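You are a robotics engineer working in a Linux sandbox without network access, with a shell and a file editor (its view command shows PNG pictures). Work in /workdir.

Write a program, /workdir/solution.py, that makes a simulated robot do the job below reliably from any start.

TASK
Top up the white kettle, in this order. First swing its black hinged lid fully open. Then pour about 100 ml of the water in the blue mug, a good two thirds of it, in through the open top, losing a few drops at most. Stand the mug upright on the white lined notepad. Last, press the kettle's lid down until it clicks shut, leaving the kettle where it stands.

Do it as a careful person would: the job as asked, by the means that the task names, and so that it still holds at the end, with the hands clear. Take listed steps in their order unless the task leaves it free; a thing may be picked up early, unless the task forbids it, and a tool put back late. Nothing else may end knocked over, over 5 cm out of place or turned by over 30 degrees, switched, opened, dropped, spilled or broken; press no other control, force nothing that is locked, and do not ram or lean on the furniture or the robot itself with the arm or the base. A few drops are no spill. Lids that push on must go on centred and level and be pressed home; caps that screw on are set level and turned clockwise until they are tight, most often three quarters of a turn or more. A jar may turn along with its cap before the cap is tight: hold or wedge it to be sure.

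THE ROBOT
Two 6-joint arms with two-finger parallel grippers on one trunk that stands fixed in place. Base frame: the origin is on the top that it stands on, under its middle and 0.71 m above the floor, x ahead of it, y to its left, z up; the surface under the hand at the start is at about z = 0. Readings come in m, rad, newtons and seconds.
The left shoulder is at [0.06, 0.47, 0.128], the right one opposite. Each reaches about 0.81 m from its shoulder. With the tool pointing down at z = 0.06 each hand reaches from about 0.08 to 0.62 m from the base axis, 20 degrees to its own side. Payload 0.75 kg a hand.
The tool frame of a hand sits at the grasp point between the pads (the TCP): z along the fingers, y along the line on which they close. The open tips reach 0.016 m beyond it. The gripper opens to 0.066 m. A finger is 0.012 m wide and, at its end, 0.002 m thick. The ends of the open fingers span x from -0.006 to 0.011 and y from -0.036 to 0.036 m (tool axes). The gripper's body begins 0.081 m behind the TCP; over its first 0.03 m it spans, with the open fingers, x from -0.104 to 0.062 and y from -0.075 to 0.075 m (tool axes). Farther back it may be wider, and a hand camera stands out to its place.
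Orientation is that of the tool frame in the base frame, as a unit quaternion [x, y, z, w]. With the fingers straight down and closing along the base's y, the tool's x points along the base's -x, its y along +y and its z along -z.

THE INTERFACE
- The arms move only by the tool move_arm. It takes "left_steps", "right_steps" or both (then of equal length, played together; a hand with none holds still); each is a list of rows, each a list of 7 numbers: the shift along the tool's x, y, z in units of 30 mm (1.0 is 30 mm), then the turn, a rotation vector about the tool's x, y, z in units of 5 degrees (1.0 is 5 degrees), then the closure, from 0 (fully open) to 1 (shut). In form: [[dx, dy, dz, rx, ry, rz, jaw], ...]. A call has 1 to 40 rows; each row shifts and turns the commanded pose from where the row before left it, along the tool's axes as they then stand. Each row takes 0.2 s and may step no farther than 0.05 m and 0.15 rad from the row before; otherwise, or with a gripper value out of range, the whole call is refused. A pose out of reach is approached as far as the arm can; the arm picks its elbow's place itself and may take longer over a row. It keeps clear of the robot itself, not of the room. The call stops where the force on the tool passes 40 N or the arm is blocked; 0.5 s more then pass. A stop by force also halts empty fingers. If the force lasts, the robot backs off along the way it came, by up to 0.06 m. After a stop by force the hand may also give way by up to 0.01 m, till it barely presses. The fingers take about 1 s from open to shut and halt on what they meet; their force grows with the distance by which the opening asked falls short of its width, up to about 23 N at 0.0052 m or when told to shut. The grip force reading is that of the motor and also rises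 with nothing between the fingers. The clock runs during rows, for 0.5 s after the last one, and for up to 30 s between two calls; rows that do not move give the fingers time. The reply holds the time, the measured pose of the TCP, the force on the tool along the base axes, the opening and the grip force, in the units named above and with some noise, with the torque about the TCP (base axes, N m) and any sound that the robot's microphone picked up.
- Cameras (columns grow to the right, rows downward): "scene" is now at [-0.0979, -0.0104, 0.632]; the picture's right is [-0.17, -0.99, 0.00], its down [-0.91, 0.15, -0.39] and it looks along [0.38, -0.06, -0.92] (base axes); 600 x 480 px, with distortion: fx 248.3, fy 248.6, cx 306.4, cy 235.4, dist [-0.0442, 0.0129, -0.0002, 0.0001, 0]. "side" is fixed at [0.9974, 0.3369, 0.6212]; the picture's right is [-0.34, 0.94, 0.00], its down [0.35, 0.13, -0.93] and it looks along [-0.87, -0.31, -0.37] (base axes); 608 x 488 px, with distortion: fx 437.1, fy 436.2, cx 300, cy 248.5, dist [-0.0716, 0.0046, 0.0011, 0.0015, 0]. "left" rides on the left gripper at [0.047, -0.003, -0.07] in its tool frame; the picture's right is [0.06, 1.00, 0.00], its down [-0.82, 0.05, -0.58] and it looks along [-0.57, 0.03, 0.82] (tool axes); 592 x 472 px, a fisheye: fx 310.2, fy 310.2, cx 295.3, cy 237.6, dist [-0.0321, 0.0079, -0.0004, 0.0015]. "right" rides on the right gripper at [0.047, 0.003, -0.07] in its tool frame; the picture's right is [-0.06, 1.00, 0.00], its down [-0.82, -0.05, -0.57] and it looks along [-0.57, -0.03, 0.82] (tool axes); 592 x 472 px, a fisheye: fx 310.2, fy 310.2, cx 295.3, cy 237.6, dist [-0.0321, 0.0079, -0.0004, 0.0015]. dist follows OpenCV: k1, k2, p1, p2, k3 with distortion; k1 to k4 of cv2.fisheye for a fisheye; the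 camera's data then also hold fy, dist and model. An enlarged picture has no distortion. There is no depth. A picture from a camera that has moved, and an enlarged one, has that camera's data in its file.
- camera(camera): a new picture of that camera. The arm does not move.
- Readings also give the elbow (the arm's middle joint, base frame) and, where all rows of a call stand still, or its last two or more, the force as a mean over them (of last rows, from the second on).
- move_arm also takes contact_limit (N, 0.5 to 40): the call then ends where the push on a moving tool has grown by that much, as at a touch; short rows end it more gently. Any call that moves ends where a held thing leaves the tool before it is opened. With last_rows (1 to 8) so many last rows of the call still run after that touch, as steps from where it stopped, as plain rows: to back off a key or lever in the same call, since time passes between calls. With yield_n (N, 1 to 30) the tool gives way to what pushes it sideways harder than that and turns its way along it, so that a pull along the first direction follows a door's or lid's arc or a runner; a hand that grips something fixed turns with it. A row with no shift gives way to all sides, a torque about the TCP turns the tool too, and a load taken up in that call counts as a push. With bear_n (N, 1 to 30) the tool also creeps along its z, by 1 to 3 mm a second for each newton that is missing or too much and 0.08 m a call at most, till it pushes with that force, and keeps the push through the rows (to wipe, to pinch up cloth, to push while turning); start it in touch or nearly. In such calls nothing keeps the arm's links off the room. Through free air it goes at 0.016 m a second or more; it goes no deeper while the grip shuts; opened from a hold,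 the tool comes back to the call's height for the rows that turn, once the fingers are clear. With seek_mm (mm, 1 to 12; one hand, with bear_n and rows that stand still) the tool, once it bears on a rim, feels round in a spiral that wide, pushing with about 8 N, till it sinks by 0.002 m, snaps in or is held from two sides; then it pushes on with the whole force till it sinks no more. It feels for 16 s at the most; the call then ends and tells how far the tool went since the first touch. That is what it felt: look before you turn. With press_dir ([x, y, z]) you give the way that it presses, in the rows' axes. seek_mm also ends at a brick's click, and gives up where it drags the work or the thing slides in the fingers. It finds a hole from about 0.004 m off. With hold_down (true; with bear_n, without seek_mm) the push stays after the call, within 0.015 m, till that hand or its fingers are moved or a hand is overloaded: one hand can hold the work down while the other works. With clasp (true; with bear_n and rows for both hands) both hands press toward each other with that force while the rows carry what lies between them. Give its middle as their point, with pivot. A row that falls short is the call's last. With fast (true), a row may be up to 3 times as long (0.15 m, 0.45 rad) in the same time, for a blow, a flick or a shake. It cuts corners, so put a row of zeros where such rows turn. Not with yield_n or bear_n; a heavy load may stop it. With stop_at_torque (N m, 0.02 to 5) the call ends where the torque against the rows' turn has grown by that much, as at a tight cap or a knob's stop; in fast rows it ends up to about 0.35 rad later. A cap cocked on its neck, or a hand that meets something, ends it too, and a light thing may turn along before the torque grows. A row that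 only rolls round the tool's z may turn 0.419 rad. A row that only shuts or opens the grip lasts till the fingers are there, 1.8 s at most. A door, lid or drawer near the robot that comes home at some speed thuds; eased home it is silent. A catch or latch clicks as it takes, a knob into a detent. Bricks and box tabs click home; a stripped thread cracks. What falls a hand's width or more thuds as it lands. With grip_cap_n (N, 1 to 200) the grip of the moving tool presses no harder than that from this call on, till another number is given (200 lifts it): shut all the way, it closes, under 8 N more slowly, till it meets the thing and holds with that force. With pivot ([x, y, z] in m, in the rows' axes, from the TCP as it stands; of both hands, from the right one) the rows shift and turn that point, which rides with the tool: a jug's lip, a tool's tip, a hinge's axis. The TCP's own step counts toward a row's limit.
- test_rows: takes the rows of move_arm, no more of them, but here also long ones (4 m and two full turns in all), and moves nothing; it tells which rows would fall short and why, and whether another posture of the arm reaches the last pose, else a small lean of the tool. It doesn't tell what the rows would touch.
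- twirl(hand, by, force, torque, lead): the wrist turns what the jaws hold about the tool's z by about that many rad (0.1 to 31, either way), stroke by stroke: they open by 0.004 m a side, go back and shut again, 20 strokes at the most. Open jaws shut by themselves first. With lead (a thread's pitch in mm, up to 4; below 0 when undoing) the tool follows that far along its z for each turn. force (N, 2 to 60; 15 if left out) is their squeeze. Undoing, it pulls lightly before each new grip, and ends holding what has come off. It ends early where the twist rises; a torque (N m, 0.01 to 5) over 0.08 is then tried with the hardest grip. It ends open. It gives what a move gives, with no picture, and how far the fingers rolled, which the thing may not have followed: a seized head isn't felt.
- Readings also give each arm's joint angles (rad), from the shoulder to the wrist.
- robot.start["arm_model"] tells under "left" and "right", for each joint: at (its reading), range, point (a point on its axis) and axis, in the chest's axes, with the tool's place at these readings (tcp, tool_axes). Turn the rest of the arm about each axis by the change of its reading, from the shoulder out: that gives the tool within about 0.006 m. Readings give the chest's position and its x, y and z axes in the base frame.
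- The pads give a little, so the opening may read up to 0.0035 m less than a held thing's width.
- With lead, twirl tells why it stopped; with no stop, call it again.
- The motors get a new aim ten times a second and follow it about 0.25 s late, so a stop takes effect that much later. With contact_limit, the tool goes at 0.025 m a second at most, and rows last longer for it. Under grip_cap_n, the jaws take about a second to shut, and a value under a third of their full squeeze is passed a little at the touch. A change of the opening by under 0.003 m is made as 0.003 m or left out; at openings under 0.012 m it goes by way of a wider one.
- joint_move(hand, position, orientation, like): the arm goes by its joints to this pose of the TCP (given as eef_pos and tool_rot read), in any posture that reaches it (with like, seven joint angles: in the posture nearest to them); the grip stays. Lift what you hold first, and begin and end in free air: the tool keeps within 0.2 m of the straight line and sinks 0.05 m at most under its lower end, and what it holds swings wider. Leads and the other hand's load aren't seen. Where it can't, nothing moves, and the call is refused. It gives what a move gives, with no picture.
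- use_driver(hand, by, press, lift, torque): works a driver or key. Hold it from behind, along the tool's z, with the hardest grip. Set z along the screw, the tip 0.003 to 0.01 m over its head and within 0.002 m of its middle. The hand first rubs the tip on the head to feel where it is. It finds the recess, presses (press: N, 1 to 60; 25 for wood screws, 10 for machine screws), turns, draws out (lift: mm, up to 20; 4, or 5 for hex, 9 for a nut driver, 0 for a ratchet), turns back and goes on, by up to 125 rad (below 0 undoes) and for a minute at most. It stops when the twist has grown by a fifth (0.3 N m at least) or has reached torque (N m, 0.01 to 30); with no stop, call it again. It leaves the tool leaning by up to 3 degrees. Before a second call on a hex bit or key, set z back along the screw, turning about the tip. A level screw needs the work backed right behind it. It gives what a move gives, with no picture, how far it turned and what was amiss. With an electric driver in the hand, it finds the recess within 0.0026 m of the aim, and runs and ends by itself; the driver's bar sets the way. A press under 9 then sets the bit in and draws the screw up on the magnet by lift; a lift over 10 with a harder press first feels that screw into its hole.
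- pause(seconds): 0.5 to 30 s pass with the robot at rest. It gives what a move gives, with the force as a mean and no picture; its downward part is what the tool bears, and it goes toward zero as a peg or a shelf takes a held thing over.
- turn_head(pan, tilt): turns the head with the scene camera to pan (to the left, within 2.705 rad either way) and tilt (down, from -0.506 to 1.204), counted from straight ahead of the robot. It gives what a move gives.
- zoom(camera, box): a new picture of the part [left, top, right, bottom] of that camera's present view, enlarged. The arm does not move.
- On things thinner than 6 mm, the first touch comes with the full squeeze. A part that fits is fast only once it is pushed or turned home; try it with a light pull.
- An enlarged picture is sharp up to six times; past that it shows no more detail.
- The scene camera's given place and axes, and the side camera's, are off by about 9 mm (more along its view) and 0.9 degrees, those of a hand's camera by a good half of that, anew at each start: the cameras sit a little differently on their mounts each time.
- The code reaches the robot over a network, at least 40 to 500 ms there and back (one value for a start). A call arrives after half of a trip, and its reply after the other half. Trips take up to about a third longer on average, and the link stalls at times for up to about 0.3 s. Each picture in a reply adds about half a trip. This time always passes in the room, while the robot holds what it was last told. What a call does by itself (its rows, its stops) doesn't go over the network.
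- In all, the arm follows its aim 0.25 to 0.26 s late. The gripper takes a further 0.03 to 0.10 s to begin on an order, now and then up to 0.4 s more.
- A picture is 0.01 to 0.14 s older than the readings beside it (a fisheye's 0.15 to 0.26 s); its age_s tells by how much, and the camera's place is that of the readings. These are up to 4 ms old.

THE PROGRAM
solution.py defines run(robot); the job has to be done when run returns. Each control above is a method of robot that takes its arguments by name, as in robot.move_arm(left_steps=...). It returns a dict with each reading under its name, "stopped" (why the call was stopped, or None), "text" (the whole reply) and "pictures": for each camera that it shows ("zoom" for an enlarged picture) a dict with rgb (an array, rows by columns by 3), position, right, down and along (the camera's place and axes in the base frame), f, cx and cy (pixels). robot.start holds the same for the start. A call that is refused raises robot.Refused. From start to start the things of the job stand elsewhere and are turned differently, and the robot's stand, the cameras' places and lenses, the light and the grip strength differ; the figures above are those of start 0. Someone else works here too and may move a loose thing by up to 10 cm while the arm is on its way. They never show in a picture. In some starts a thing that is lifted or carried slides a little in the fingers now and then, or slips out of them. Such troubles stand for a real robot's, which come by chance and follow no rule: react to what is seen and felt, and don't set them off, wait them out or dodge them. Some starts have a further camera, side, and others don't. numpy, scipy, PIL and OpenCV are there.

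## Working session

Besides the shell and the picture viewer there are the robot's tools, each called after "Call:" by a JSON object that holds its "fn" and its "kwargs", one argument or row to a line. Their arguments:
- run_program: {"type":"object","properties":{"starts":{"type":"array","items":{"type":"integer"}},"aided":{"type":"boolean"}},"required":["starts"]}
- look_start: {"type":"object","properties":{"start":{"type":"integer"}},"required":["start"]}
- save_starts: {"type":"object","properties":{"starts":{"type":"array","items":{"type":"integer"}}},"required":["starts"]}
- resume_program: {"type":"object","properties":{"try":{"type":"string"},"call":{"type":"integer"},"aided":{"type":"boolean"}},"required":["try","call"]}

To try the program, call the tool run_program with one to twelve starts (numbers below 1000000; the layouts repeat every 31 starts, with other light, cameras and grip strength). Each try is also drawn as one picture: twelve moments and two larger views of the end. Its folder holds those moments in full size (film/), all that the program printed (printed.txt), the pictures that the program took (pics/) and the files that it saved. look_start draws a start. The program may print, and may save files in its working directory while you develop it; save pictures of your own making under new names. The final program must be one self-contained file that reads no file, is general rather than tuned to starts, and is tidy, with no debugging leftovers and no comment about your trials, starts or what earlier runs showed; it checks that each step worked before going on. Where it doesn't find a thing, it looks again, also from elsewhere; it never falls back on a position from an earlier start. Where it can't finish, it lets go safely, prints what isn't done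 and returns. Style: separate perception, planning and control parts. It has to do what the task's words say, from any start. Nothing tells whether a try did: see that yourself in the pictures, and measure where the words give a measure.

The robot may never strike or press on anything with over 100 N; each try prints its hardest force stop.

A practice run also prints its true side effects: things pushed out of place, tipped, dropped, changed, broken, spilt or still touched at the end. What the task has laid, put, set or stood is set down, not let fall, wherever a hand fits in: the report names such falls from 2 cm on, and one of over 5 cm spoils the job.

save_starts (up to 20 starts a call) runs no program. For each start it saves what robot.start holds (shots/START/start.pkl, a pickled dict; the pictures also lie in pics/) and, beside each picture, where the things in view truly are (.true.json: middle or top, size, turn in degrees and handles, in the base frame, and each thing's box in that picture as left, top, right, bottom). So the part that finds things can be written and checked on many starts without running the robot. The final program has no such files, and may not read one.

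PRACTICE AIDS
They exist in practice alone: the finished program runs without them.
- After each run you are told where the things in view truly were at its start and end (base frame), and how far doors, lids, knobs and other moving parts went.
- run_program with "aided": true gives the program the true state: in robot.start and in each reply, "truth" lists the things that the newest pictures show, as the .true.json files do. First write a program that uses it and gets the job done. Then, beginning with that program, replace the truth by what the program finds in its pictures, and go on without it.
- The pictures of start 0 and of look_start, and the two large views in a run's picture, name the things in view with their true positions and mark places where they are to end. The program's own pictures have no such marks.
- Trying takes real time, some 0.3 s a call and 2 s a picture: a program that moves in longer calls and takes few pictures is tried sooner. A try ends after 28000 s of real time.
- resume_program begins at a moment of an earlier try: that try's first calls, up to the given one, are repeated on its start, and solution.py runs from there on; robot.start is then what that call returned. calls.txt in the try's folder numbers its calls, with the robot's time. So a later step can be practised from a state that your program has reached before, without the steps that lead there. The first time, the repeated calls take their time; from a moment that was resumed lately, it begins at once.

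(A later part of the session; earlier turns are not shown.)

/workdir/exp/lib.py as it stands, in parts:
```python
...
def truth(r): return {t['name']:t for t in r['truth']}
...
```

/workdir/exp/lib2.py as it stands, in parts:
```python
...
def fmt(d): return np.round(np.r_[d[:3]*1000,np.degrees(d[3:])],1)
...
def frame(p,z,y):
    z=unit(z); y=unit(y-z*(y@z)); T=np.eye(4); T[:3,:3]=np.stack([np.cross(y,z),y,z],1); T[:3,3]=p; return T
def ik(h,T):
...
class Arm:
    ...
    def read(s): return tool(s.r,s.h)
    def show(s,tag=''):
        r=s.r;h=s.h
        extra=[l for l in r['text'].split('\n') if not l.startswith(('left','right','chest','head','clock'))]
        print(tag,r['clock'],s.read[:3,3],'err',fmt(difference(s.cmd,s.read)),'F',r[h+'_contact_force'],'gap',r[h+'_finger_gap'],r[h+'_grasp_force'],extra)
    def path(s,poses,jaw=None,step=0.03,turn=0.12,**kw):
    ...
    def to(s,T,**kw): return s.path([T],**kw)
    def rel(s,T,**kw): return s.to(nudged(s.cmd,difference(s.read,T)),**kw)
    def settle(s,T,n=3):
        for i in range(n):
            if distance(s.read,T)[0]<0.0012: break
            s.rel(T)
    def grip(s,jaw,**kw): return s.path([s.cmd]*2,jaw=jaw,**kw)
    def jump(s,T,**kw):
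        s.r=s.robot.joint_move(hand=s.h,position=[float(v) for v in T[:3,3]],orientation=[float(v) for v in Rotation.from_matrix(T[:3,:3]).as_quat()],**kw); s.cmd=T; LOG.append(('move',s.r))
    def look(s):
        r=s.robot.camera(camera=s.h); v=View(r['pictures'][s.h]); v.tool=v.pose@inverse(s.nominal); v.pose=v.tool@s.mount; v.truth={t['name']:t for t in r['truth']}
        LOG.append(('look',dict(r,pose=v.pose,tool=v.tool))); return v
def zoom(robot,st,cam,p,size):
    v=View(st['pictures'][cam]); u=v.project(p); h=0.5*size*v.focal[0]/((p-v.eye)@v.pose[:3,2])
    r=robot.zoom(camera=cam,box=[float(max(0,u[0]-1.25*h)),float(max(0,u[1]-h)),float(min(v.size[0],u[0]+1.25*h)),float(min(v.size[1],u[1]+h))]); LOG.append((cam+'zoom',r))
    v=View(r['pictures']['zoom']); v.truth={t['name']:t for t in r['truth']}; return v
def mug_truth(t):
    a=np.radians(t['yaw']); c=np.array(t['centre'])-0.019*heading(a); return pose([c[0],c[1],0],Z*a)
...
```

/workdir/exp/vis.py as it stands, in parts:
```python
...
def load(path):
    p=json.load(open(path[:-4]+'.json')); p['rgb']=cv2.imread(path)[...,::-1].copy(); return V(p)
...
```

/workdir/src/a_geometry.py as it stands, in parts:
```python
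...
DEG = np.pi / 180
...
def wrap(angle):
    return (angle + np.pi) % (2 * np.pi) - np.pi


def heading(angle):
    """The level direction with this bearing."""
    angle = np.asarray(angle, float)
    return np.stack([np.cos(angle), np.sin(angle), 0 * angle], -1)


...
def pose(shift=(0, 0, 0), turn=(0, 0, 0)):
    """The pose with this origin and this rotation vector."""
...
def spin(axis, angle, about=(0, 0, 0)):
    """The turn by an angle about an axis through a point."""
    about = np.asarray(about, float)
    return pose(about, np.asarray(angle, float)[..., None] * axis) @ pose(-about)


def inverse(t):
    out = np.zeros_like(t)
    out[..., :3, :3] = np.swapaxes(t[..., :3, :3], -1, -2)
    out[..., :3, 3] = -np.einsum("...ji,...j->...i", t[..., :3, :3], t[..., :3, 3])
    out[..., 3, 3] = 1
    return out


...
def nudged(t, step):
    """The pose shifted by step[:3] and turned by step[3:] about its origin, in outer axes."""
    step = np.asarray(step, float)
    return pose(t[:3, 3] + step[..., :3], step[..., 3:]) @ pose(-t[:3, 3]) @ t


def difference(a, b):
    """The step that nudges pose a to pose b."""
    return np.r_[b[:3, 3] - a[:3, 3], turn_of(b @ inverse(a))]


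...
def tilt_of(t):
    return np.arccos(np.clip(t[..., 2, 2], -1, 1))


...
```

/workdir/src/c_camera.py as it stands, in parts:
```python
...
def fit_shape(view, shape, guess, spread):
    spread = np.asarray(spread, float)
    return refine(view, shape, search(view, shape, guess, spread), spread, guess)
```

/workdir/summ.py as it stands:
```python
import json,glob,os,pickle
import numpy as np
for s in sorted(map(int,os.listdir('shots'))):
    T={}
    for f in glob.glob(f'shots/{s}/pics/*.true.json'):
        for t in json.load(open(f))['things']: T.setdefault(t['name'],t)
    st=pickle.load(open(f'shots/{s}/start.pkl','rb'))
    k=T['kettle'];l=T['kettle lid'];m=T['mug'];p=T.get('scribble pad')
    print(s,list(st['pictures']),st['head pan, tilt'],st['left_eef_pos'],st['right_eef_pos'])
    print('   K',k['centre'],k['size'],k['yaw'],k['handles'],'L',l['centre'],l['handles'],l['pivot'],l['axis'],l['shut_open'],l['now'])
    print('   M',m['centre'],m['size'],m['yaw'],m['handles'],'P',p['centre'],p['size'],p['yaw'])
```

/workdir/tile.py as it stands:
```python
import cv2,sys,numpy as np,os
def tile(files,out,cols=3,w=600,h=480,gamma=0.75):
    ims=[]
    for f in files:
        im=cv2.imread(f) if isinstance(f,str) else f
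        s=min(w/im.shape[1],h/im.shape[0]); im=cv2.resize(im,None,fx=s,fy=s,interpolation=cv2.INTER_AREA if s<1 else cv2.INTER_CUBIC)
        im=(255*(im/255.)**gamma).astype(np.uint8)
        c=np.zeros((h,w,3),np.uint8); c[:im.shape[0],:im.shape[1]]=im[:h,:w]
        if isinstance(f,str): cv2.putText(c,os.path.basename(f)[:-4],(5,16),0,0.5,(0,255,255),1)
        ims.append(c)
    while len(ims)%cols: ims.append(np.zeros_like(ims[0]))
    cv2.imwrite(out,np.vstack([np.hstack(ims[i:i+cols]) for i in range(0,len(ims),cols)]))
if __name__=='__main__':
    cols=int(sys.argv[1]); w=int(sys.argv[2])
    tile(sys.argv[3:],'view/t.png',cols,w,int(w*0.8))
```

```bash
cd /workdir && python3 summ.py | head -60; ls runs; cat exp/vis.py; python3 - <<'E'
import json
print(json.dumps(json.load(open('shots/0/pics/000_scene.true.json')))[:2500])
E
```

```text
0 ['scene', 'right', 'left', 'side'] [-0.168, 1.173] [0.3007, 0.4698, 0.3253] [0.3001, -0.4703, 0.3261]
   K [0.206, 0.041, 0.098] [0.219, 0.156, 0.196] 97.0 [[0.195, 0.134, 0.113]] L [0.209, 0.013, 0.199] [[0.212, -0.003, 0.222]] [0.202, 0.071, 0.199] [-0.99, -0.12, 0.0] [0.0, 82.0] -0.0
   M [0.137, -0.245, 0.048] [0.116, 0.078, 0.095] -81.0 [[0.146, -0.298, 0.056]] P [0.319, -0.271, 0.005] [0.2, 0.14, 0.01] 72.0
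1 ['scene', 'right', 'left', 'side'] [-0.208, 0.979] [0.3003, 0.4696, 0.3262] [0.295, -0.2972, 0.4022]
   K [0.309, -0.008, 0.098] [0.219, 0.156, 0.196] -108.0 [[0.281, -0.097, 0.113]] L [0.318, 0.018, 0.199] [[0.323, 0.034, 0.222]] [0.3, -0.037, 0.199] [0.95, -0.3, 0.0] [0.0, 82.0] -0.0
   M [0.065, -0.261, 0.048] [0.116, 0.078, 0.095] 174.0 [[0.012, -0.256, 0.056]] P [0.256, -0.26, 0.005] [0.2, 0.14, 0.01] 163.0
2 ['scene', 'right', 'left', 'side'] [-0.3, 1.073] [0.3004, 0.4704, 0.3254] [0.3006, -0.4698, 0.3262]
   K [0.299, 0.046, 0.098] [0.219, 0.156, 0.196] -138.0 [[0.229, -0.017, 0.113]] L [0.32, 0.064, 0.199] [[0.332, 0.076, 0.222]] [0.276, 0.026, 0.199] [0.67, -0.74, 0.0] [0.0, 82.0] -0.0
   M [0.179, -0.322, 0.048] [0.116, 0.078, 0.095] -74.0 [[0.194, -0.374, 0.056]] P [0.362, -0.264, 0.005] [0.2, 0.14, 0.01] -61.0
4 ['scene', 'right', 'left', 'side'] [-0.387, 1.126] [0.3005, 0.4703, 0.3254] [0.3005, -0.4702, 0.3261]
   K [0.254, -0.002, 0.098] [0.219, 0.156, 0.196] -36.0 [[0.329, -0.057, 0.113]] L [0.231, 0.014, 0.199] [[0.218, 0.024, 0.222]] [0.278, -0.02, 0.199] [0.58, 0.81, 0.0] [0.0, 82.0] -0.0
   M [0.018, -0.126, 0.048] [0.116, 0.078, 0.095] 91.0 [[0.017, -0.073, 0.056]] P [0.225, -0.301, 0.005] [0.2, 0.14, 0.01] 5.0
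5 ['scene', 'right', 'left', 'side'] [-0.276, 1.087] [0.3002, 0.4702, 0.3262] [0.3006, -0.4699, 0.326]
   K [0.315, 0.042, 0.098] [0.219, 0.156, 0.196] 170.0 [[0.223, 0.059, 0.113]] L [0.343, 0.036, 0.199] [[0.359, 0.034, 0.222]] [0.286, 0.047, 0.199] [-0.18, -0.98, 0.0] [0.0, 82.0] -0.0
   M [0.005, -0.117, 0.048] [0.116, 0.078, 0.095] 160.0 [[-0.045, -0.099, 0.056]] P [0.217, -0.314, 0.005] [0.2, 0.14, 0.01] -14.0
6 ['scene', 'right', 'left', 'side'] [-0.075, 1.033] [0.3002, 0.4701, 0.3265] [0.3002, -0.47, 0.3262]
   K [0.444, -0.003, 0.098] [0.219, 0.156, 0.196] 39.0 [[0.517, 0.056, 0.113]] L [0.422, -0.02, 0.199] [[0.41, -0.031, 0.222]] [0.468, 0.016, 0.199] [-0.63, 0.78, 0.0] [0.0, 82.0] -0.0
   M [0.086, -0.187, 0.048] [0.116, 0.078, 0.095] -89.0 [[0.087, -0.24, 0.056]] P [0.351, -0.276, 0.005] [0.2, 0.14, 0.01] 116.0
7 ['scene', 'right', 'left', 'side'] [-0.072, 1.028] [0.3004, 0.4704, 0.3261] [0.3004, -0.4699, 0.3264]
   K [0.286, 0.027, 0.098] [0.219, 0.156, 0.196] 72.0 [[0.315, 0.116, 0.113]] L [0.277, 0.0, 0.199] [[0.272, -0.015, 0.222]] [0.295, 0.055, 0.199] [-0.95, 0.31, 0.0] [0.0, 82.0] -0.0
   M [0.032, -0.201, 0.048] [0.116, 0.078, 0.095] 47.0 [[0.069, -0.162, 0.056]] P [0.273, -0.331, 0.005] [0.2, 0.14, 0.01] 158.0
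9 ['scene', 'right', 'left', 'side'] [-0.335, 0.99] [0.3002, 0.4699, 0.3264] [0.3002, -0.4701, 0.3262]
   K [0.453, 0.012, 0.098] [0.219, 0.156, 0.196] -72.0 [[0.482, -0.077, 0.113]] L [0.445, 0.039, 0.199] [[0.439, 0.054, 0.222]] [0.462, -0.016, 0.199] [0.95, 0.31, 0.0] [0.0, 82.0] -0.0
   M [0.107, -0.168, 0.048] [0.116, 0.078, 0.095] 157.0 [[0.057, -0.147, 0.056]] P [0.329, -0.28, 0.005] [0.2, 0.14, 0.01] 42.0
10 ['scene', 'right', 'left', 'side'] [-0.501, 1.124] [0.3003, 0.4699, 0.3264] [0.2821, -0.3094, 0.4034]
   K [0.223, -0.15, 0.098] [0.219, 0.156, 0.196] -86.0 [[0.23, -0.244, 0.113]] L [0.222, -0.122, 0.199] [[0.22, -0.106, 0.222]] [0.225, -0.18, 0.199] [1.0, 0.07, 0.0] [0.0, 82.0] -0.0
   M [0.049, -0.269, 0.048] [0.116, 0.078, 0.095] 109.0 [[0.031, -0.219, 0.056]] P [0.349, -0.432, 0.005] [0.2, 0.14, 0.01] -91.0
11 ['scene', 'right', 'left', 'side'] [-0.342, 0.962] [0.3004, 0.4702, 0.3262] [0.2836, -0.3086, 0.4032]
   K [0.25, 0.009, 0.098] [0.219, 0.156, 0.196] 107.0 [[0.223, 0.099, 0.113]] L [0.257, -0.018, 0.199] [[0.263, -0.033, 0.222]] [0.241, 0.038, 0.199] [-0.96, -0.29, 0.0] [0.0, 82.0] -0.0
   M [0.085, -0.209, 0.048] [0.116, 0.078, 0.095] -66.0 [[0.107, -0.258, 0.056]] P [0.333, -0.326, 0.005] [0.2, 0.14, 0.01] 131.0
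12 ['scene', 'right', 'left', 'side'] [-0.445, 1.026] [0.3002, 0.4698, 0.3264] [0.2804, -0.3112, 0.403]
   K [0.251, -0.013, 0.098] [0.219, 0.156, 0.196] 11.0 [[0.343, 0.005, 0.113]] L [0.223, -0.018, 0.199] [[0.207, -0.021, 0.222]] [0.28, -0.007, 0.199] [-0.19, 0.98, 0.0] [0.0, 82.0] -0.0
   M [0.115, -0.199, 0.048] [0.116, 0.078, 0.095] -51.0 [[0.149, -0.24, 0.056]] P [0.496, -0.368, 0.005] [0.2, 0.14, 0.01] 2.0
13 ['scene', 'right', 'left', 'side'] [-0.136, 1.016] [0.3005, 0.47, 0.3262] [0.3005, -0.4699, 0.326]
   K [0.308, 0.011, 0.098] [0.219, 0.156, 0.196] -14.0 [[0.398, -0.011, 0.113]] L [0.28, 0.019, 0.199] [[0.265, 0.022, 0.222]] [0.337, 0.004, 0.199] [0.24, 0.97, 0.0] [0.0, 82.0] -0.0
   M [0.082, -0.212, 0.048] [0.116, 0.078, 0.095] -138.0 [[0.042, -0.248, 0.056]] P [0.285, -0.224, 0.005] [0.2, 0.14, 0.01] -89.0
14 ['scene', 'right', 'left', 'side'] [-0.255, 1.082] [0.3007, 0.4696, 0.3256] [0.3005, -0.4699, 0.3266]
   K [0.365, 0.065, 0.098] [0.219, 0.156, 0.196] -164.0 [[0.275, 0.04, 0.113]] L [0.392, 0.072, 0.199] [[0.407, 0.076, 0.222]] [0.336, 0.057, 0.199] [0.27, -0.96, 0.0] [0.0, 82.0] -0.0
   M [0.032, -0.156, 0.048] [0.116, 0.078, 0.095] 92.0 [[0.03, -0.103, 0.056]] P [0.243, -0.255, 0.005] [0.2, 0.14, 0.01] -72.0
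15 ['scene', 'right', 'left', 'side'] [0.101, 0.997] [0.3009, 0.4698, 0.3267] [0.3003, -0.4701, 0.3263]
   K [0.407, 0.07, 0.098] [0.219, 0.156, 0.196] -20.0 [[0.495, 0.039, 0.113]] L [0.38, 0.08, 0.199] [[0.365, 0.085, 0.222]] [0.435, 0.06, 0.199] [0.34, 0.94, 0.0] [0.0, 82.0] -0.0
   M [0.144, 0.015, 0.048] [0.116, 0.078, 0.095] 96.0 [[0.139, 0.068, 0.056]] P [0.39, -0.256, 0.005] [0.2, 0.14, 0.01] -1.0
16 ['scene', 'right', 'left', 'side'] [-0.15, 1.196] [0.3005, 0.4703, 0.3257] [0.3003, -0.4703, 0.3265]
   K [0.238, 0.102, 0.098] [0.219, 0.156, 0.196] -130.0 [[0.177, 0.031, 0.113]] L [0.256, 0.123, 0.199] [[0.266, 0.136, 0.222]] [0.218, 0.079, 0.199] [0.76, -0.65, 0.0] [0.0, 82.0] -0.0
   M [0.026, -0.14, 0.048] [0.116, 0.078, 0.095] 64.0 [[0.049, -0.092, 0.056]] P [0.33, -0.198, 0.005] [0.2, 0.14, 0.01] 134.0
17 ['scene', 'right', 'left', 'side'] [-0.295, 1.201] [0.3006, 0.4703, 0.326] [0.3003, -0.47, 0.3261]
   K [0.207, 0.116, 0.098] [0.219, 0.156, 0.196] 10.0 [[0.299, 0.132, 0.113]] L [0.179, 0.111, 0.199] [[0.163, 0.108, 0.222]] [0.237, 0.121, 0.199] [-0.18, 0.98, 0.0] [0.0, 82.0] -0.0
   M [0.008, -0.211, 0.048] [0.116, 0.078, 0.095] -153.0 [[-0.04, -0.235, 0.056]] P [0.202, -0.246, 0.005] [0.2, 0.14, 0.01] -172.0
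18 ['scene', 'right', 'left', 'side'] [-0.23, 1.1] [0.3002, 0.4698, 0.3267] [0.3006, -0.4703, 0.3265]
   K [0.294, -0.031, 0.098] [0.219, 0.156, 0.196] 89.0 [[0.296, 0.063, 0.113]] L [0.294, -0.059, 0.199] [[0.294, -0.075, 0.222]] [0.295, -0.001, 0.199] [-1.0, 0.01, 0.0] [0.0, 82.0] -0.0
   M [0.101, -0.148, 0.048] [0.116, 0.078, 0.095] -124.0 [[0.071, -0.192, 0.056]] P [0.367, -0.27, 0.005] [0.2, 0.14, 0.01] 169.0
19 ['scene', 'right', 'left', 'side'] [-0.131, 1.065] [0.3003, 0.4698, 0.3266] [0.3001, -0.4701, 0.326]
   K [0.337, 0.103, 0.098] [0.219, 0.156, 0.196] -113.0 [[0.3, 0.017, 0.113]] L [0.348, 0.129, 0.199] [[0.354, 0.144, 0.222]] [0.325, 0.075, 0.199] [0.92, -0.39, 0.0] [0.0, 82.0] -0.0
   M [0.115, -0.143, 0.048] [0.116, 0.078, 0.095] 166.0 [[0.063, -0.13, 0.056]] P [0.326, -0.241, 0.005] [0.2, 0.14, 0.01] -150.0
20 ['scene', 'right', 'left', 'side'] [-0.363, 0.902] [0.3003, 0.4706, 0.3259] [0.3004, -0.4699, 0.3262]
   K [0.318, 0.041, 0.098] [0.219, 0.156, 0.196] 80.0 [[0.334, 0.133, 0.113]] L [0.312, 0.013, 0.199] [[0.31, -0.003, 0.222]] [0.323, 0.071, 0.199] [-0.98, 0.18, 0.0] [0.0, 82.0] -0.0
   M [0.105, -0.226, 0.048] [0.116, 0.078, 0.095] -114.0 [[0.083, -0.275, 0.056]] P [0.319, -0.269, 0.005] [0.2, 0.14, 0.01] -118.0
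21 ['scene', 'right', 'left', 'side'] [-0.058, 1.012] [0.3, 0.47, 0.3261] [0.3004, -0.47, 0.3265]
   K [0.466, 0.13, 0.098] [0.219, 0.156, 0.196] -14.0 [[0.556, 0.108, 0.113]] L [0.438, 0.138, 0.199] [[0.423, 0.141, 0.222]] [0.495, 0.123, 0.199] [0.24, 0.97, 0.0] [0.0, 82.0] -0.0
   M [0.052, -0.106, 0.048] [0.116, 0.078, 0.095] 174.0 [[-0.001, -0.1, 0.056]] P [0.405, -0.2, 0.005] [0.2, 0.14, 0.01] 105.0
003_start0
004_start0
005_start0
006_start0
007_start18
008_start18
009_start18
010_start0
011_start0
import numpy as np, cv2, pickle, json
from scipy.spatial.transform import Rotation as Rot
from scipy.optimize import least_squares
class V:
    def __init__(s,p):
        s.rgb=p['rgb']; s.pos=np.array(p['position'],float); R=np.stack([p['right'],p['down'],p['along']],1); s.R=Rot.from_matrix(R).as_matrix()
        s.f=np.array([p['f'],p.get('fy',p['f'])]); s.c=np.array([p['cx'],p['cy']]); s.k=p.get('dist'); s.model=p.get('model')
    def cam(s,C):
        if s.model=='fisheye':
            r=np.hypot(C[...,0],C[...,1])+1e-9; t=np.arctan2(r,C[...,2]); t2=t*t;k=s.k
            xy=C[...,:2]*(t*(1+t2*(k[0]+t2*(k[1]+t2*(k[2]+t2*k[3]))))/r)[...,None]
        else:
            xy=C[...,:2]/C[...,2:]
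            if s.k is not None:
                k=s.k;x,y=xy[...,0],xy[...,1];r2=x*x+y*y;g=1+r2*(k[0]+r2*(k[1]+r2*k[4]))
                xy=np.stack([x*g+2*k[2]*x*y+k[3]*(r2+2*x*x),y*g+k[2]*(r2+2*y*y)+2*k[3]*x*y],-1)
        return xy*s.f+s.c
    def project(s,P): return s.cam((np.asarray(P,float)-s.pos)@s.R)
    def ray(s,uv):
        uv=np.asarray(uv,float).reshape(-1,1,2); K=np.array([[s.f[0],0,s.c[0]],[0,s.f[1],s.c[1]],[0,0,1]])
        if s.model=='fisheye': xy=cv2.fisheye.undistortPoints(uv,K,np.array(s.k,float))
        else: xy=cv2.undistortPoints(uv,K,None if s.k is None else np.array(s.k,float))
        d=np.c_[xy[:,0],np.ones(len(xy))]@s.R.T; return d/np.linalg.norm(d,axis=1,keepdims=True)
    def plane(s,uv,p0,n):
        d=s.ray(uv); return s.pos+d*(((np.array(p0)-s.pos)@n)/(d@n))[:,None]
def load(path):
    p=json.load(open(path[:-4]+'.json')); p['rgb']=cv2.imread(path)[...,::-1].copy(); return V(p)
def draw(v,curves,scale=1,gamma=0.7):
    im=(255*(v.rgb[...,::-1]/255.)**gamma).astype(np.uint8); im=cv2.resize(im,None,fx=scale,fy=scale,interpolation=cv2.INTER_CUBIC)
    for i,P in enumerate(curves):
        uv=v.project(P) if np.shape(P)[-1]==3 else P
        for u in (np.reshape(uv,(-1,2))+0.5)*scale-0.5:
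            if np.all(np.abs(u)<5000): cv2.circle(im,(int(u[0]*16),int(u[1]*16)),12,[(0,255,255),(0,0,255),(0,255,0),(255,0,255),(255,255,0)][i%5],-1,cv2.LINE_AA,4)
    return im
def ring(c,r,z,n=60):
    a=np.linspace(0,2*np.pi,n,endpoint=False); return np.stack([c[0]+r*np.cos(a),c[1]+r*np.sin(a),np.full(n,z)],1)
def mug_axis(t):
    h=np.array([np.cos(np.radians(t['yaw'])),np.sin(np.radians(t['yaw'])),0]); c=np.array(t['centre'])-0.019*h; c[2]=0; return c,h
def true_cam(s,name,verbose=False):
    v=load(f'shots/{s}/pics/000_{name}.png'); T=json.load(open(f'shots/{s}/pics/000_{name}.true.json'))['things']
    H,W=v.rgb.shape[:2]; items=[]
    for t in T:
        if 'box' in t and t.get('tilt')==0 and t['name'] in('mug','kettle','scribble pad','wooden pen tray','phone stand'):
            R=Rot.from_euler('z',t['yaw'],degrees=True).as_matrix()
            C=np.array([[x,y,z] for x in(-1,1) for y in(-1,1) for z in(-1,1)])*np.array(t['size'])/2@R.T+t['centre']; items.append((C,np.array(t['box'],float)))
        elif 'box' in t and t.get('tilt')==90 and t['size'][0]<0.013:
            pass
    p0,R0=v.pos.copy(),v.R.copy()
    def res(x):
        v.pos=p0+x[:3]; v.R=Rot.from_rotvec(x[3:]).as_matrix()@R0; r=[]
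        for C,b in items:
            u=v.project(C); ok=(b>0)&(b<[W-1,H-1,W-1,H-1]); r+=list((np.r_[u.min(0),u.max(0)]-b)*ok/0.4)
        return np.r_[r,x[:3]/0.009,x[3:]/0.012]
    o=least_squares(res,np.zeros(6)); r=res(o.x)
    if verbose: print(s,name,len(items),np.round(o.x[:3]*1000,1),np.round(np.degrees(o.x[3:]),2),'rms',np.round(np.std(r[:-6])*0.4,2),np.round(np.std(res(0*o.x)[:-6])*0.4,2))
    return o.x
def unitv(v): return v/(np.linalg.norm(v,axis=-1,keepdims=True)+1e-12)
def samp(img,uv):
    sh=uv.shape[:-1]; uv=uv.reshape(-1,sh[-1],2).astype(np.float32)
    return cv2.remap(img,uv[...,0],uv[...,1],cv2.INTER_LINEAR,borderMode=cv2.BORDER_REPLICATE).reshape(sh)
def tube(C,T,rho,D,eye):
    C=np.asarray(C,float);T=unitv(np.broadcast_to(T,C.shape)); w=eye-C; w=w-T*(w*T).sum(1,keepdims=True); d=np.linalg.norm(w,axis=1,keepdims=True); w/=d
    n=np.cross(T,w); n*=np.sign((n*D).sum(1,keepdims=True)); k=np.reshape(rho,(-1,1))/d
    return C+np.reshape(rho,(-1,1))*(n*np.sqrt(1-k*k)+w*k),n,T
def circ(r,z,a):
    e=np.stack([np.cos(a),np.sin(a),0*a],1); return e*r+[0,0,z],np.stack([-e[:,1],e[:,0],0*a],1),e
def chans(v,s=0.8):
    I=cv2.GaussianBlur(v.rgb.astype(np.float32),(0,0),s)
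    return {'blue':(I[...,2]-I[...,0])/(I[...,2]+I[...,0]+20),'dark':-I.mean(2)/100}
def gfit(views,model,x0,sig,ranges=(25,15,8,4,3,3),verbose=True):
    # model(x,i)-> list of (P,N,T,channel,sign)
    x=np.array(x0,float); CH=[chans(v) for v in views]
    for rg in ranges:
        obs=[]
        for i,v in enumerate(views):
            o=[]
            for P,N,T,ch,sg in model(x,i):
                u=v.project(P); t=unitv(v.project(P+T*1e-4)-u); n=np.c_[t[:,1],-t[:,0]]; n*=np.sign(((v.project(P+N*1e-4)-u)*n).sum(1))[:,None]
                s=np.arange(-rg,rg+.01,0.5); U=u[:,None]+s[None,:,None]*n[:,None]
                g=sg*(samp(CH[i][ch],U-n[:,None])-samp(CH[i][ch],U+n[:,None])); k=np.clip(np.argmax(g*(1-0.5*(s/rg)**2),1),1,len(s)-2); j=np.arange(len(P))
                a,b,c=g[j,k-1],g[j,k],g[j,k+1]; off=s[k]+np.clip(0.25*(a-c)/np.minimum(a-2*b+c,-1e-6),-.5,.5)
                H,W=v.rgb.shape[:2]; w=(b>0.025)&(u>3).all(1)&(u<[W-3,H-3]).all(1)
                o.append((u+n*off[:,None],n,w))
            obs.append(o)
        def res(x):
            r=[((v.project(m[0])-o[0])*o[1]).sum(1)*o[2] for i,v in enumerate(views) for m,o in zip(model(x,i),obs[i])]
            return np.r_[np.concatenate(r),(x-x0)/sig]
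        x=least_squares(res,x,loss='cauchy',f_scale=max(0.6,rg/5),x_scale=sig,max_nfev=15).x
    if verbose: r=res(x)[:-len(x)]; print('med res',np.median(np.abs(r[r!=0])).round(2),'n',(r!=0).sum(),len(r))
    return x
def place(parts,R,t): return [(P@R.T+t,N@R.T,T@R.T,c,s) for P,N,T,c,s in parts]
{"time_s": 0.0, "things": [{"name": "kettle lid", "centre": [0.209, 0.013, 0.199], "handles": [[0.212, -0.003, 0.222]], "moves": "turns", "axis": [-0.99, -0.12, 0.0], "pivot": [0.202, 0.071, 0.199], "now": -0.0, "shut_open": [0.0, 82.0], "box": [249, 165, 306, 213]}, {"name": "mug", "centre": [0.137, -0.245, 0.048], "size": [0.116, 0.078, 0.095], "yaw": -81.0, "tilt": 0, "foot_top_z": [0.0, 0.095], "handles": [[0.146, -0.298, 0.056]], "box": [364, 207, 410, 249]}, {"name": "kettle", "centre": [0.206, 0.041, 0.098], "size": [0.219, 0.156, 0.196], "yaw": 97.0, "tilt": 0, "foot_top_z": [0.0, 0.196], "handles": [[0.195, 0.134, 0.113]], "box": [225, 169, 317, 254]}, {"name": "scribble pad", "centre": [0.319, -0.271, 0.005], "size": [0.2, 0.14, 0.01], "yaw": 72.0, "tilt": 0, "foot_top_z": [0.0, 0.01], "box": [339, 158, 408, 203]}, {"name": "wooden pen tray", "centre": [0.285, -0.5, 0.012], "size": [0.2, 0.11, 0.024], "yaw": 0.0, "tilt": 0, "foot_top_z": [0.0, 0.024], "box": [419, 145, 482, 208]}, {"name": "frosted gel pen", "centre": [0.3, 0.431, 0.004], "size": [0.008, 0.008, 0.127], "yaw": -97.0, "tilt": 90, "foot_top_z": [0.0, 0.009], "box": [137, 207, 147, 246]}, {"name": "grey twin-tip pen", "centre": [0.337, 0.506, 0.004], "size": [0.009, 0.009, 0.112], "yaw": -100.0, "tilt": 90, "foot_top_z": [0.0, 0.009], "box": [111, 203, 124, 237]}, {"name": "black sign pen", "centre": [0.357, 0.489, 0.005], "size": [0.01, 0.01, 0.12], "yaw": -99.0, "tilt": 90, "foot_top_z": [0.0, 0.01], "box":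 [117, 196, 129, 230]}, {"name": "broad pen nib", "centre": [0.276, 0.516, 0.004], "moves": "turns", "axis": [-0.99, 0.17, 0.0], "pivot": [0.281, 0.515, 0.004], "now": 0.0, "shut_open": [0.0, 2.0]}, {"name": "long double marker cap", "centre": [0.302, 0.533, 0.006], "size": [0.011, 0.012, 0.042], "yaw": 81.0, "tilt": 90, "foot_top_z": [0.0, 0.012], "box": [103, 224, 111, 238]}, {"name": "peach gel pen", "centre": [0.346, 0.515, 0.005], "size": [0.009, 0.009, 0.118], "yaw": -99.0, "tilt": 90, "foot_top_z": [0.0, 0.009], "box": [109, 200, 121, 235]}, {"name": "thick black marker", "centre": [0.332, 0.553, 0.008], "size": [0.016, 0.016, 0.122], "yaw": -97.0, "tilt": 90, "foot_top_z": [0.0, 0.016], "box": [92, 205, 108, 243]}, {"name": "white gel pen", "centre": [0.286, 0.406, 0.004], "size": [0.008, 0.008, 0.135], "yaw": -90.0, "tilt": 90, "foot_top_z": [0.0, 0.009], "box": [147, 209, 153, 250]}, {"name": "grey twin marker", "centre": [0.324, 0.376, 0.011], "size": [0.009, 0.009, 0.
```

View /workdir/start0/pics/000_scene.png

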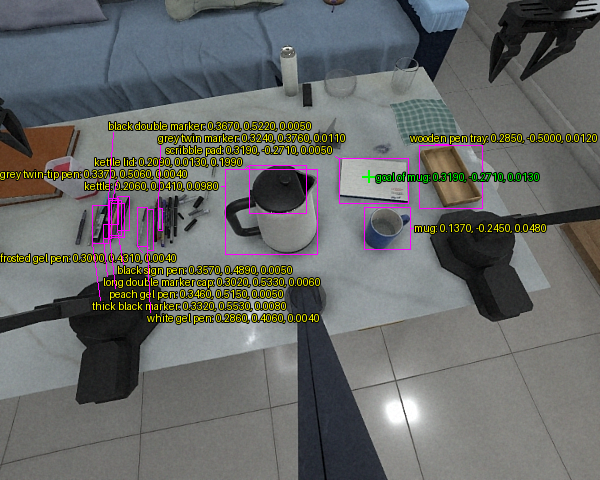

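View /workdir/start0/pics/000_side.png

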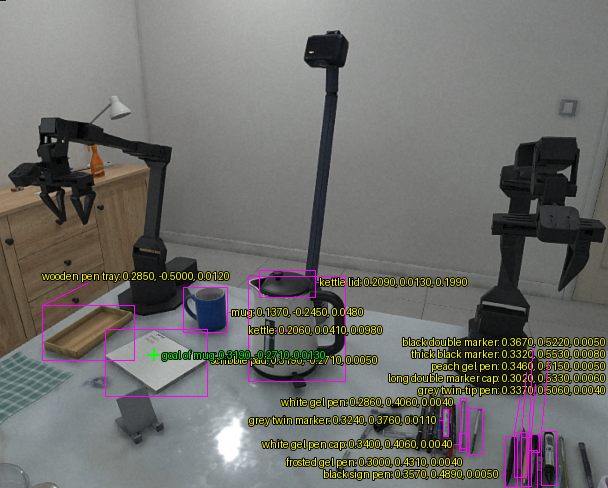

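```bash
cd /workdir && for r in 003_start0 006_start0 010_start0 011_start0; do echo $r; ls runs/$r/pics | grep png | tr '\n' ' '; echo; done; python3 tile.py 3 600 runs/003_start0/pics/001_*.png runs/003_start0/pics/003_*.png runs/003_start0/pics/023_left.png runs/006_start0/pics/043_*.png runs/006_start0/pics/046_*.png runs/006_start0/pics/00[1-9]_left.png 2>&1 | tail -2
```

```text
003_start0
000_left.png 000_right.png 000_scene.png 000_side.png 001_zoom.png 002_zoom.png 003_zoom.png 004_zoom.png 023_left.png 
006_start0
000_left.png 000_right.png 000_scene.png 000_side.png 006_left.png 010_left.png 011_zoom.png 012_zoom.png 018_left.png 019_zoom.png 021_zoom.png 023_zoom.png 025_zoom.png 028_zoom.png 030_zoom.png 032_zoom.png 035_zoom.png 037_zoom.png 040_zoom.png 043_zoom.png 046_zoom.png 
010_start0
000_left.png 000_right.png 000_scene.png 000_side.png 011_zoom.png 014_zoom.png 017_zoom.png 021_zoom.png 024_zoom.png 
011_start0
000_left.png 000_right.png 000_scene.png 000_side.png 012_zoom.png 016_zoom.png 023_zoom.png 027_zoom.png 037_zoom.png 041_zoom.png 051_zoom.png 055_zoom.png 062_zoom.png 066_zoom.png 068_zoom.png 073_zoom.png 075_zoom.png 077_zoom.png 
```

View /workdir/view/t.png

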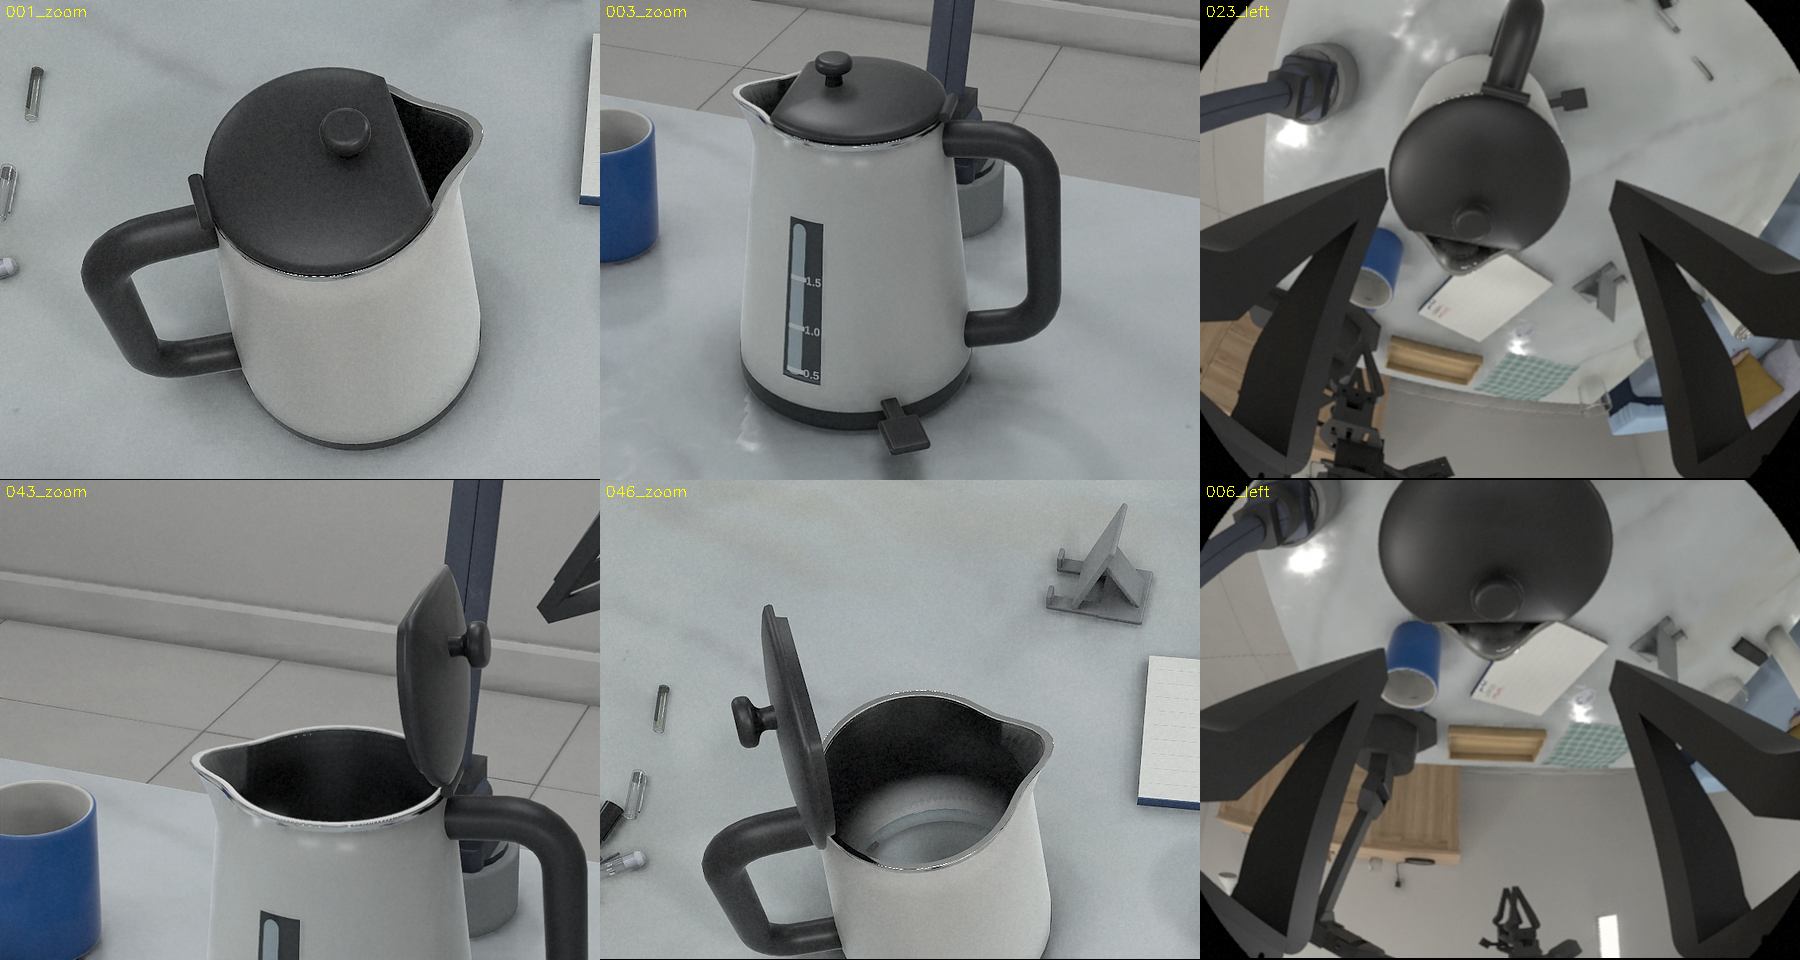

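```bash
cd /workdir && cat > exp/e5.py <<'E'
def rim(phi,depth,flip):
    r=heading(phi); tip=r*0.0365+Z*(0.095-depth)
    return frame(tip,-Z,r*flip)@pose([-0.005,0,-0.016])
def pour_pose(K,delta,lam,th,back=0.022):
    h=np.interp(th,np.radians([0,35,55,75]),[0.12,0.075,0.04,0.028])
    lip=K+Z*(0.196+h)-back*heading(delta)
    return pose(lip)@spin(np.cross(Z,heading(delta)),th)@spin(Z,delta-lam)@pose(-0.039*heading(lam)-Z*0.095)
def main(robot):
    st=pickle.load(open('/workdir/shots/18/start.pkl','rb'))
    a=Arm(robot,'right',st)
    def mug_now(cam='side'):
        v=zoom(robot,st,cam,a.read[:3,3]-Z*0.04,0.25); m=v.truth['mug']; print('      mug',m); return m
    m={'centre':[0.101,-0.148,0.048],'yaw':-124}
    M=mug_truth(m); y=m['yaw']*DEG; K=np.array([0.294,-0.059,0]); delta=200*DEG
    phi=20*DEG-y; lam=phi+np.pi+40*DEG; print('lam',wrap(lam)/DEG)
    G=min([rim(phi,0.033,1),rim(phi,0.033,-1)],key=lambda G:(M@G)[1,0])
    for th in (0,35,55,75): print(th,ik('right',pour_pose(K,delta,lam,th*DEG)@G))
    zoom(robot,st,'scene',M[:3,3]+Z*0.06,0.14)
    back=pose([0,0,-0.07]); a.jump(pose(Z*0.03)@M@G@back); a.to(M@G@back,jaw=0.4)
    for b in (back,pose([0,0,-0.035])):
        v=a.look(); F=fit_shape(v,mug_edges,M,[0.012]*3+[0.06,0.06,0.01]); print('   fit',fmt(difference(M,F.pose)),round(F.share,2),F.count); M=F.pose
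        a.rel(M@G@pose([0,0,-0.035]) if b is back else M@G,step=0.01)
    a.settle(M@G); a.show('at'); a.grip(1,grip_cap_n=200); a.show('grip'); v=a.look()
    a.to(pose(Z*0.035)@a.cmd,step=0.01); a.show('lift'); v=a.look()
    a.to(pose(Z*0.23)@a.cmd,step=0.02); a.show('up')
    P=lambda th:pour_pose(K,delta,lam,th*DEG)@G
    a.to(pose(Z*0.02-0.03*heading(delta))@P(0),step=0.015,turn=0.06); a.path([P(t) for t in range(5,41,5)],step=0.015,turn=0.06); a.settle(P(40)); a.show('pre'); a.look(); mug_now(); mug_now('scene')
    last=40
    for th in (48,54,58,62,66,70):
        off=difference(a.read,a.cmd); a.path([nudged(P(t),off) for t in np.arange(last+1,th+.1,1)]); last=th
        a.look(); a.show(str(th)); print('   read tilt',tilt_of(a.read@inverse(G))/DEG); mug_now()
    mug_now('scene')
    a.path([nudged(P(t),off) for t in np.arange(last-5,-1,-5)],step=0.015); a.look(); mug_now('scene')
    pad=pose([0.367,-0.27,0.01])@spin(Z,delta-lam)
    a.to(pose(Z*0.25)@pad@G,step=0.02); a.to(pose(Z*0.04)@pad@G,step=0.02); a.look(); a.show('over'); mug_now()
    for i in range(8):
        a.to(pose(-Z*0.007)@a.cmd,step=0.004); a.show('down')
    mug_now(); a.grip(0.4); a.to(a.cmd@back); a.look(); a.to(pose([0,-0.15,0.1])@a.cmd); zoom(robot,st,'scene',pad[:3,3]+Z*0.06,0.14)
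E
cat src/a_geometry.py src/c_camera.py exp/shapes0.py exp/lib2.py exp/e5.py > solution.py
python3 - <<'E'
exec(open('solution.py').read())
m={'centre':[0.101,-0.148,0.048],'yaw':-124}
M=mug_truth(m); y=m['yaw']*DEG; K=np.array([0.294,-0.059,0]); delta=200*DEG
for dl in (-40,0,40):
  phi=20*DEG-y; lam=phi+np.pi+dl*DEG; print('lam',wrap(lam)/DEG)
  G=min([rim(phi,0.033,1),rim(phi,0.033,-1)],key=lambda G:(M@G)[1,0]); print(ik('right',M@G))
  for th in (0,35,55,75): T=pour_pose(K,delta,lam,th*DEG)@G; print(th,ik('right',T),T[:3,3],T[:3,0])
E
```

```text
lam -75.99999999999996
[ 1.3378  0.1327  1.9215  0.      1.0874 -0.582 ]
0 None [ 0.3652 -0.004   0.299 ] [ 0.866 -0.5    0.   ]
35 [ 1.1401  0.4337  0.8587 -0.4262  1.4075 -1.5034] [ 0.3636 -0.0046  0.2936] [ 0.7568 -0.5398  0.3687]
55 [ 1.2409  0.237   1.3749 -0.8572  1.0032 -1.0954] [ 0.3528 -0.0086  0.2785] [ 0.6085 -0.5937  0.5265]
75 [ 1.3321  0.1759  1.6646 -1.4388  0.9457 -0.5508] [ 0.3363 -0.0146  0.2812] [ 0.4183 -0.6629  0.6209]
lam -36.0
[ 1.3378  0.1327  1.9215  0.      1.0874 -0.582 ]
0 None [ 0.3839 -0.021   0.299 ] [ 0.342  -0.9397  0.    ]
35 [ 1.0912  0.4006  0.8887 -0.405   1.3913 -0.8502] [ 0.3802 -0.0223  0.3004] [ 0.342  -0.9397  0.    ]
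55 [ 1.1946  0.1914  1.4071 -0.832   0.9776 -0.446 ] [ 0.3667 -0.0272  0.2881] [ 0.342  -0.9397  0.    ]
75 [ 1.2933  0.1137  1.7096 -1.4323  0.9109  0.1198] [ 0.3468 -0.0345  0.2925] [ 0.342  -0.9397  0.    ]
lam 3.9999999999999547
[ 1.3378  0.1327  1.9215  0.      1.0874 -0.582 ]
0 None [ 0.3873 -0.0459  0.299 ] [-0.342  -0.9397  0.    ]
35 [ 1.0567  0.3077  1.0433 -0.3949  1.3215 -0.159 ] [ 0.3846 -0.0469  0.2973] [-0.2328 -0.8999 -0.3687]
55 [ 1.159   0.1228  1.5145 -0.8372  0.9252  0.2582] [ 0.3723 -0.0514  0.2837] [-0.0845 -0.8459 -0.5265]
75 [ 1.2567  0.0536  1.8052 -1.467   0.8715  0.8577] [ 0.3539 -0.0581  0.2874] [ 0.1057 -0.7767 -0.6209]
```

```bash
cd /workdir && python3 - <<'E'
s=open('exp/e5.py').read()
s=s.replace("lam=phi+np.pi+40*DEG","lam=phi+np.pi")
s=s.replace("a.to(pose(Z*0.02-0.03*heading(delta))@P(0),step=0.015,turn=0.06); a.path([P(t) for t in range(5,41,5)],step=0.015,turn=0.06); a.settle(P(40))",
"S=pose([0,-0.14,0]); a.to(pose([0.15,-0.25,0.3]-a.cmd[:3,3])@a.cmd,step=0.02); a.to(S@P(0),step=0.02,turn=0.06); a.path([S@P(t) for t in range(5,36,5)]+[P(35),P(40)],step=0.015,turn=0.06); a.settle(P(40))")
s=s.replace("a.path([nudged(P(t),off) for t in np.arange(last-5,-1,-5)],step=0.015)","a.path([nudged(P(t),off) for t in np.arange(last-5,34,-5)]+[S@P(35),S@P(0)],step=0.015)")
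s=s.replace("a.to(pose(Z*0.25)@pad@G,step=0.02);","a.to(pose(Z*0.2)@pad@G,step=0.02);")
open('exp/e5.py','w').write(s)
E
cat src/a_geometry.py src/c_camera.py exp/shapes0.py exp/lib2.py exp/e5.py > solution.py; cat runs/008_start18/calls.txt | head -20
```

```text
1 1.9 s joint_move
2 2.9 s move_arm
3 3.7 s move_arm
4 4.6 s move_arm
5 5.4 s move_arm
6 6.6 s move_arm
7 7.4 s move_arm
8 8.2 s move_arm
9 9.1 s move_arm
10 11.2 s move_arm
11 18.4 s move_arm
12 20.7 s move_arm
13 21.9 s move_arm
14 24.1 s joint_move
15 27.4 s joint_move
16 28.4 s move_arm
17 29.2 s move_arm
18 30.0 s move_arm
19 30.8 s move_arm
20 30.9 s camera
```

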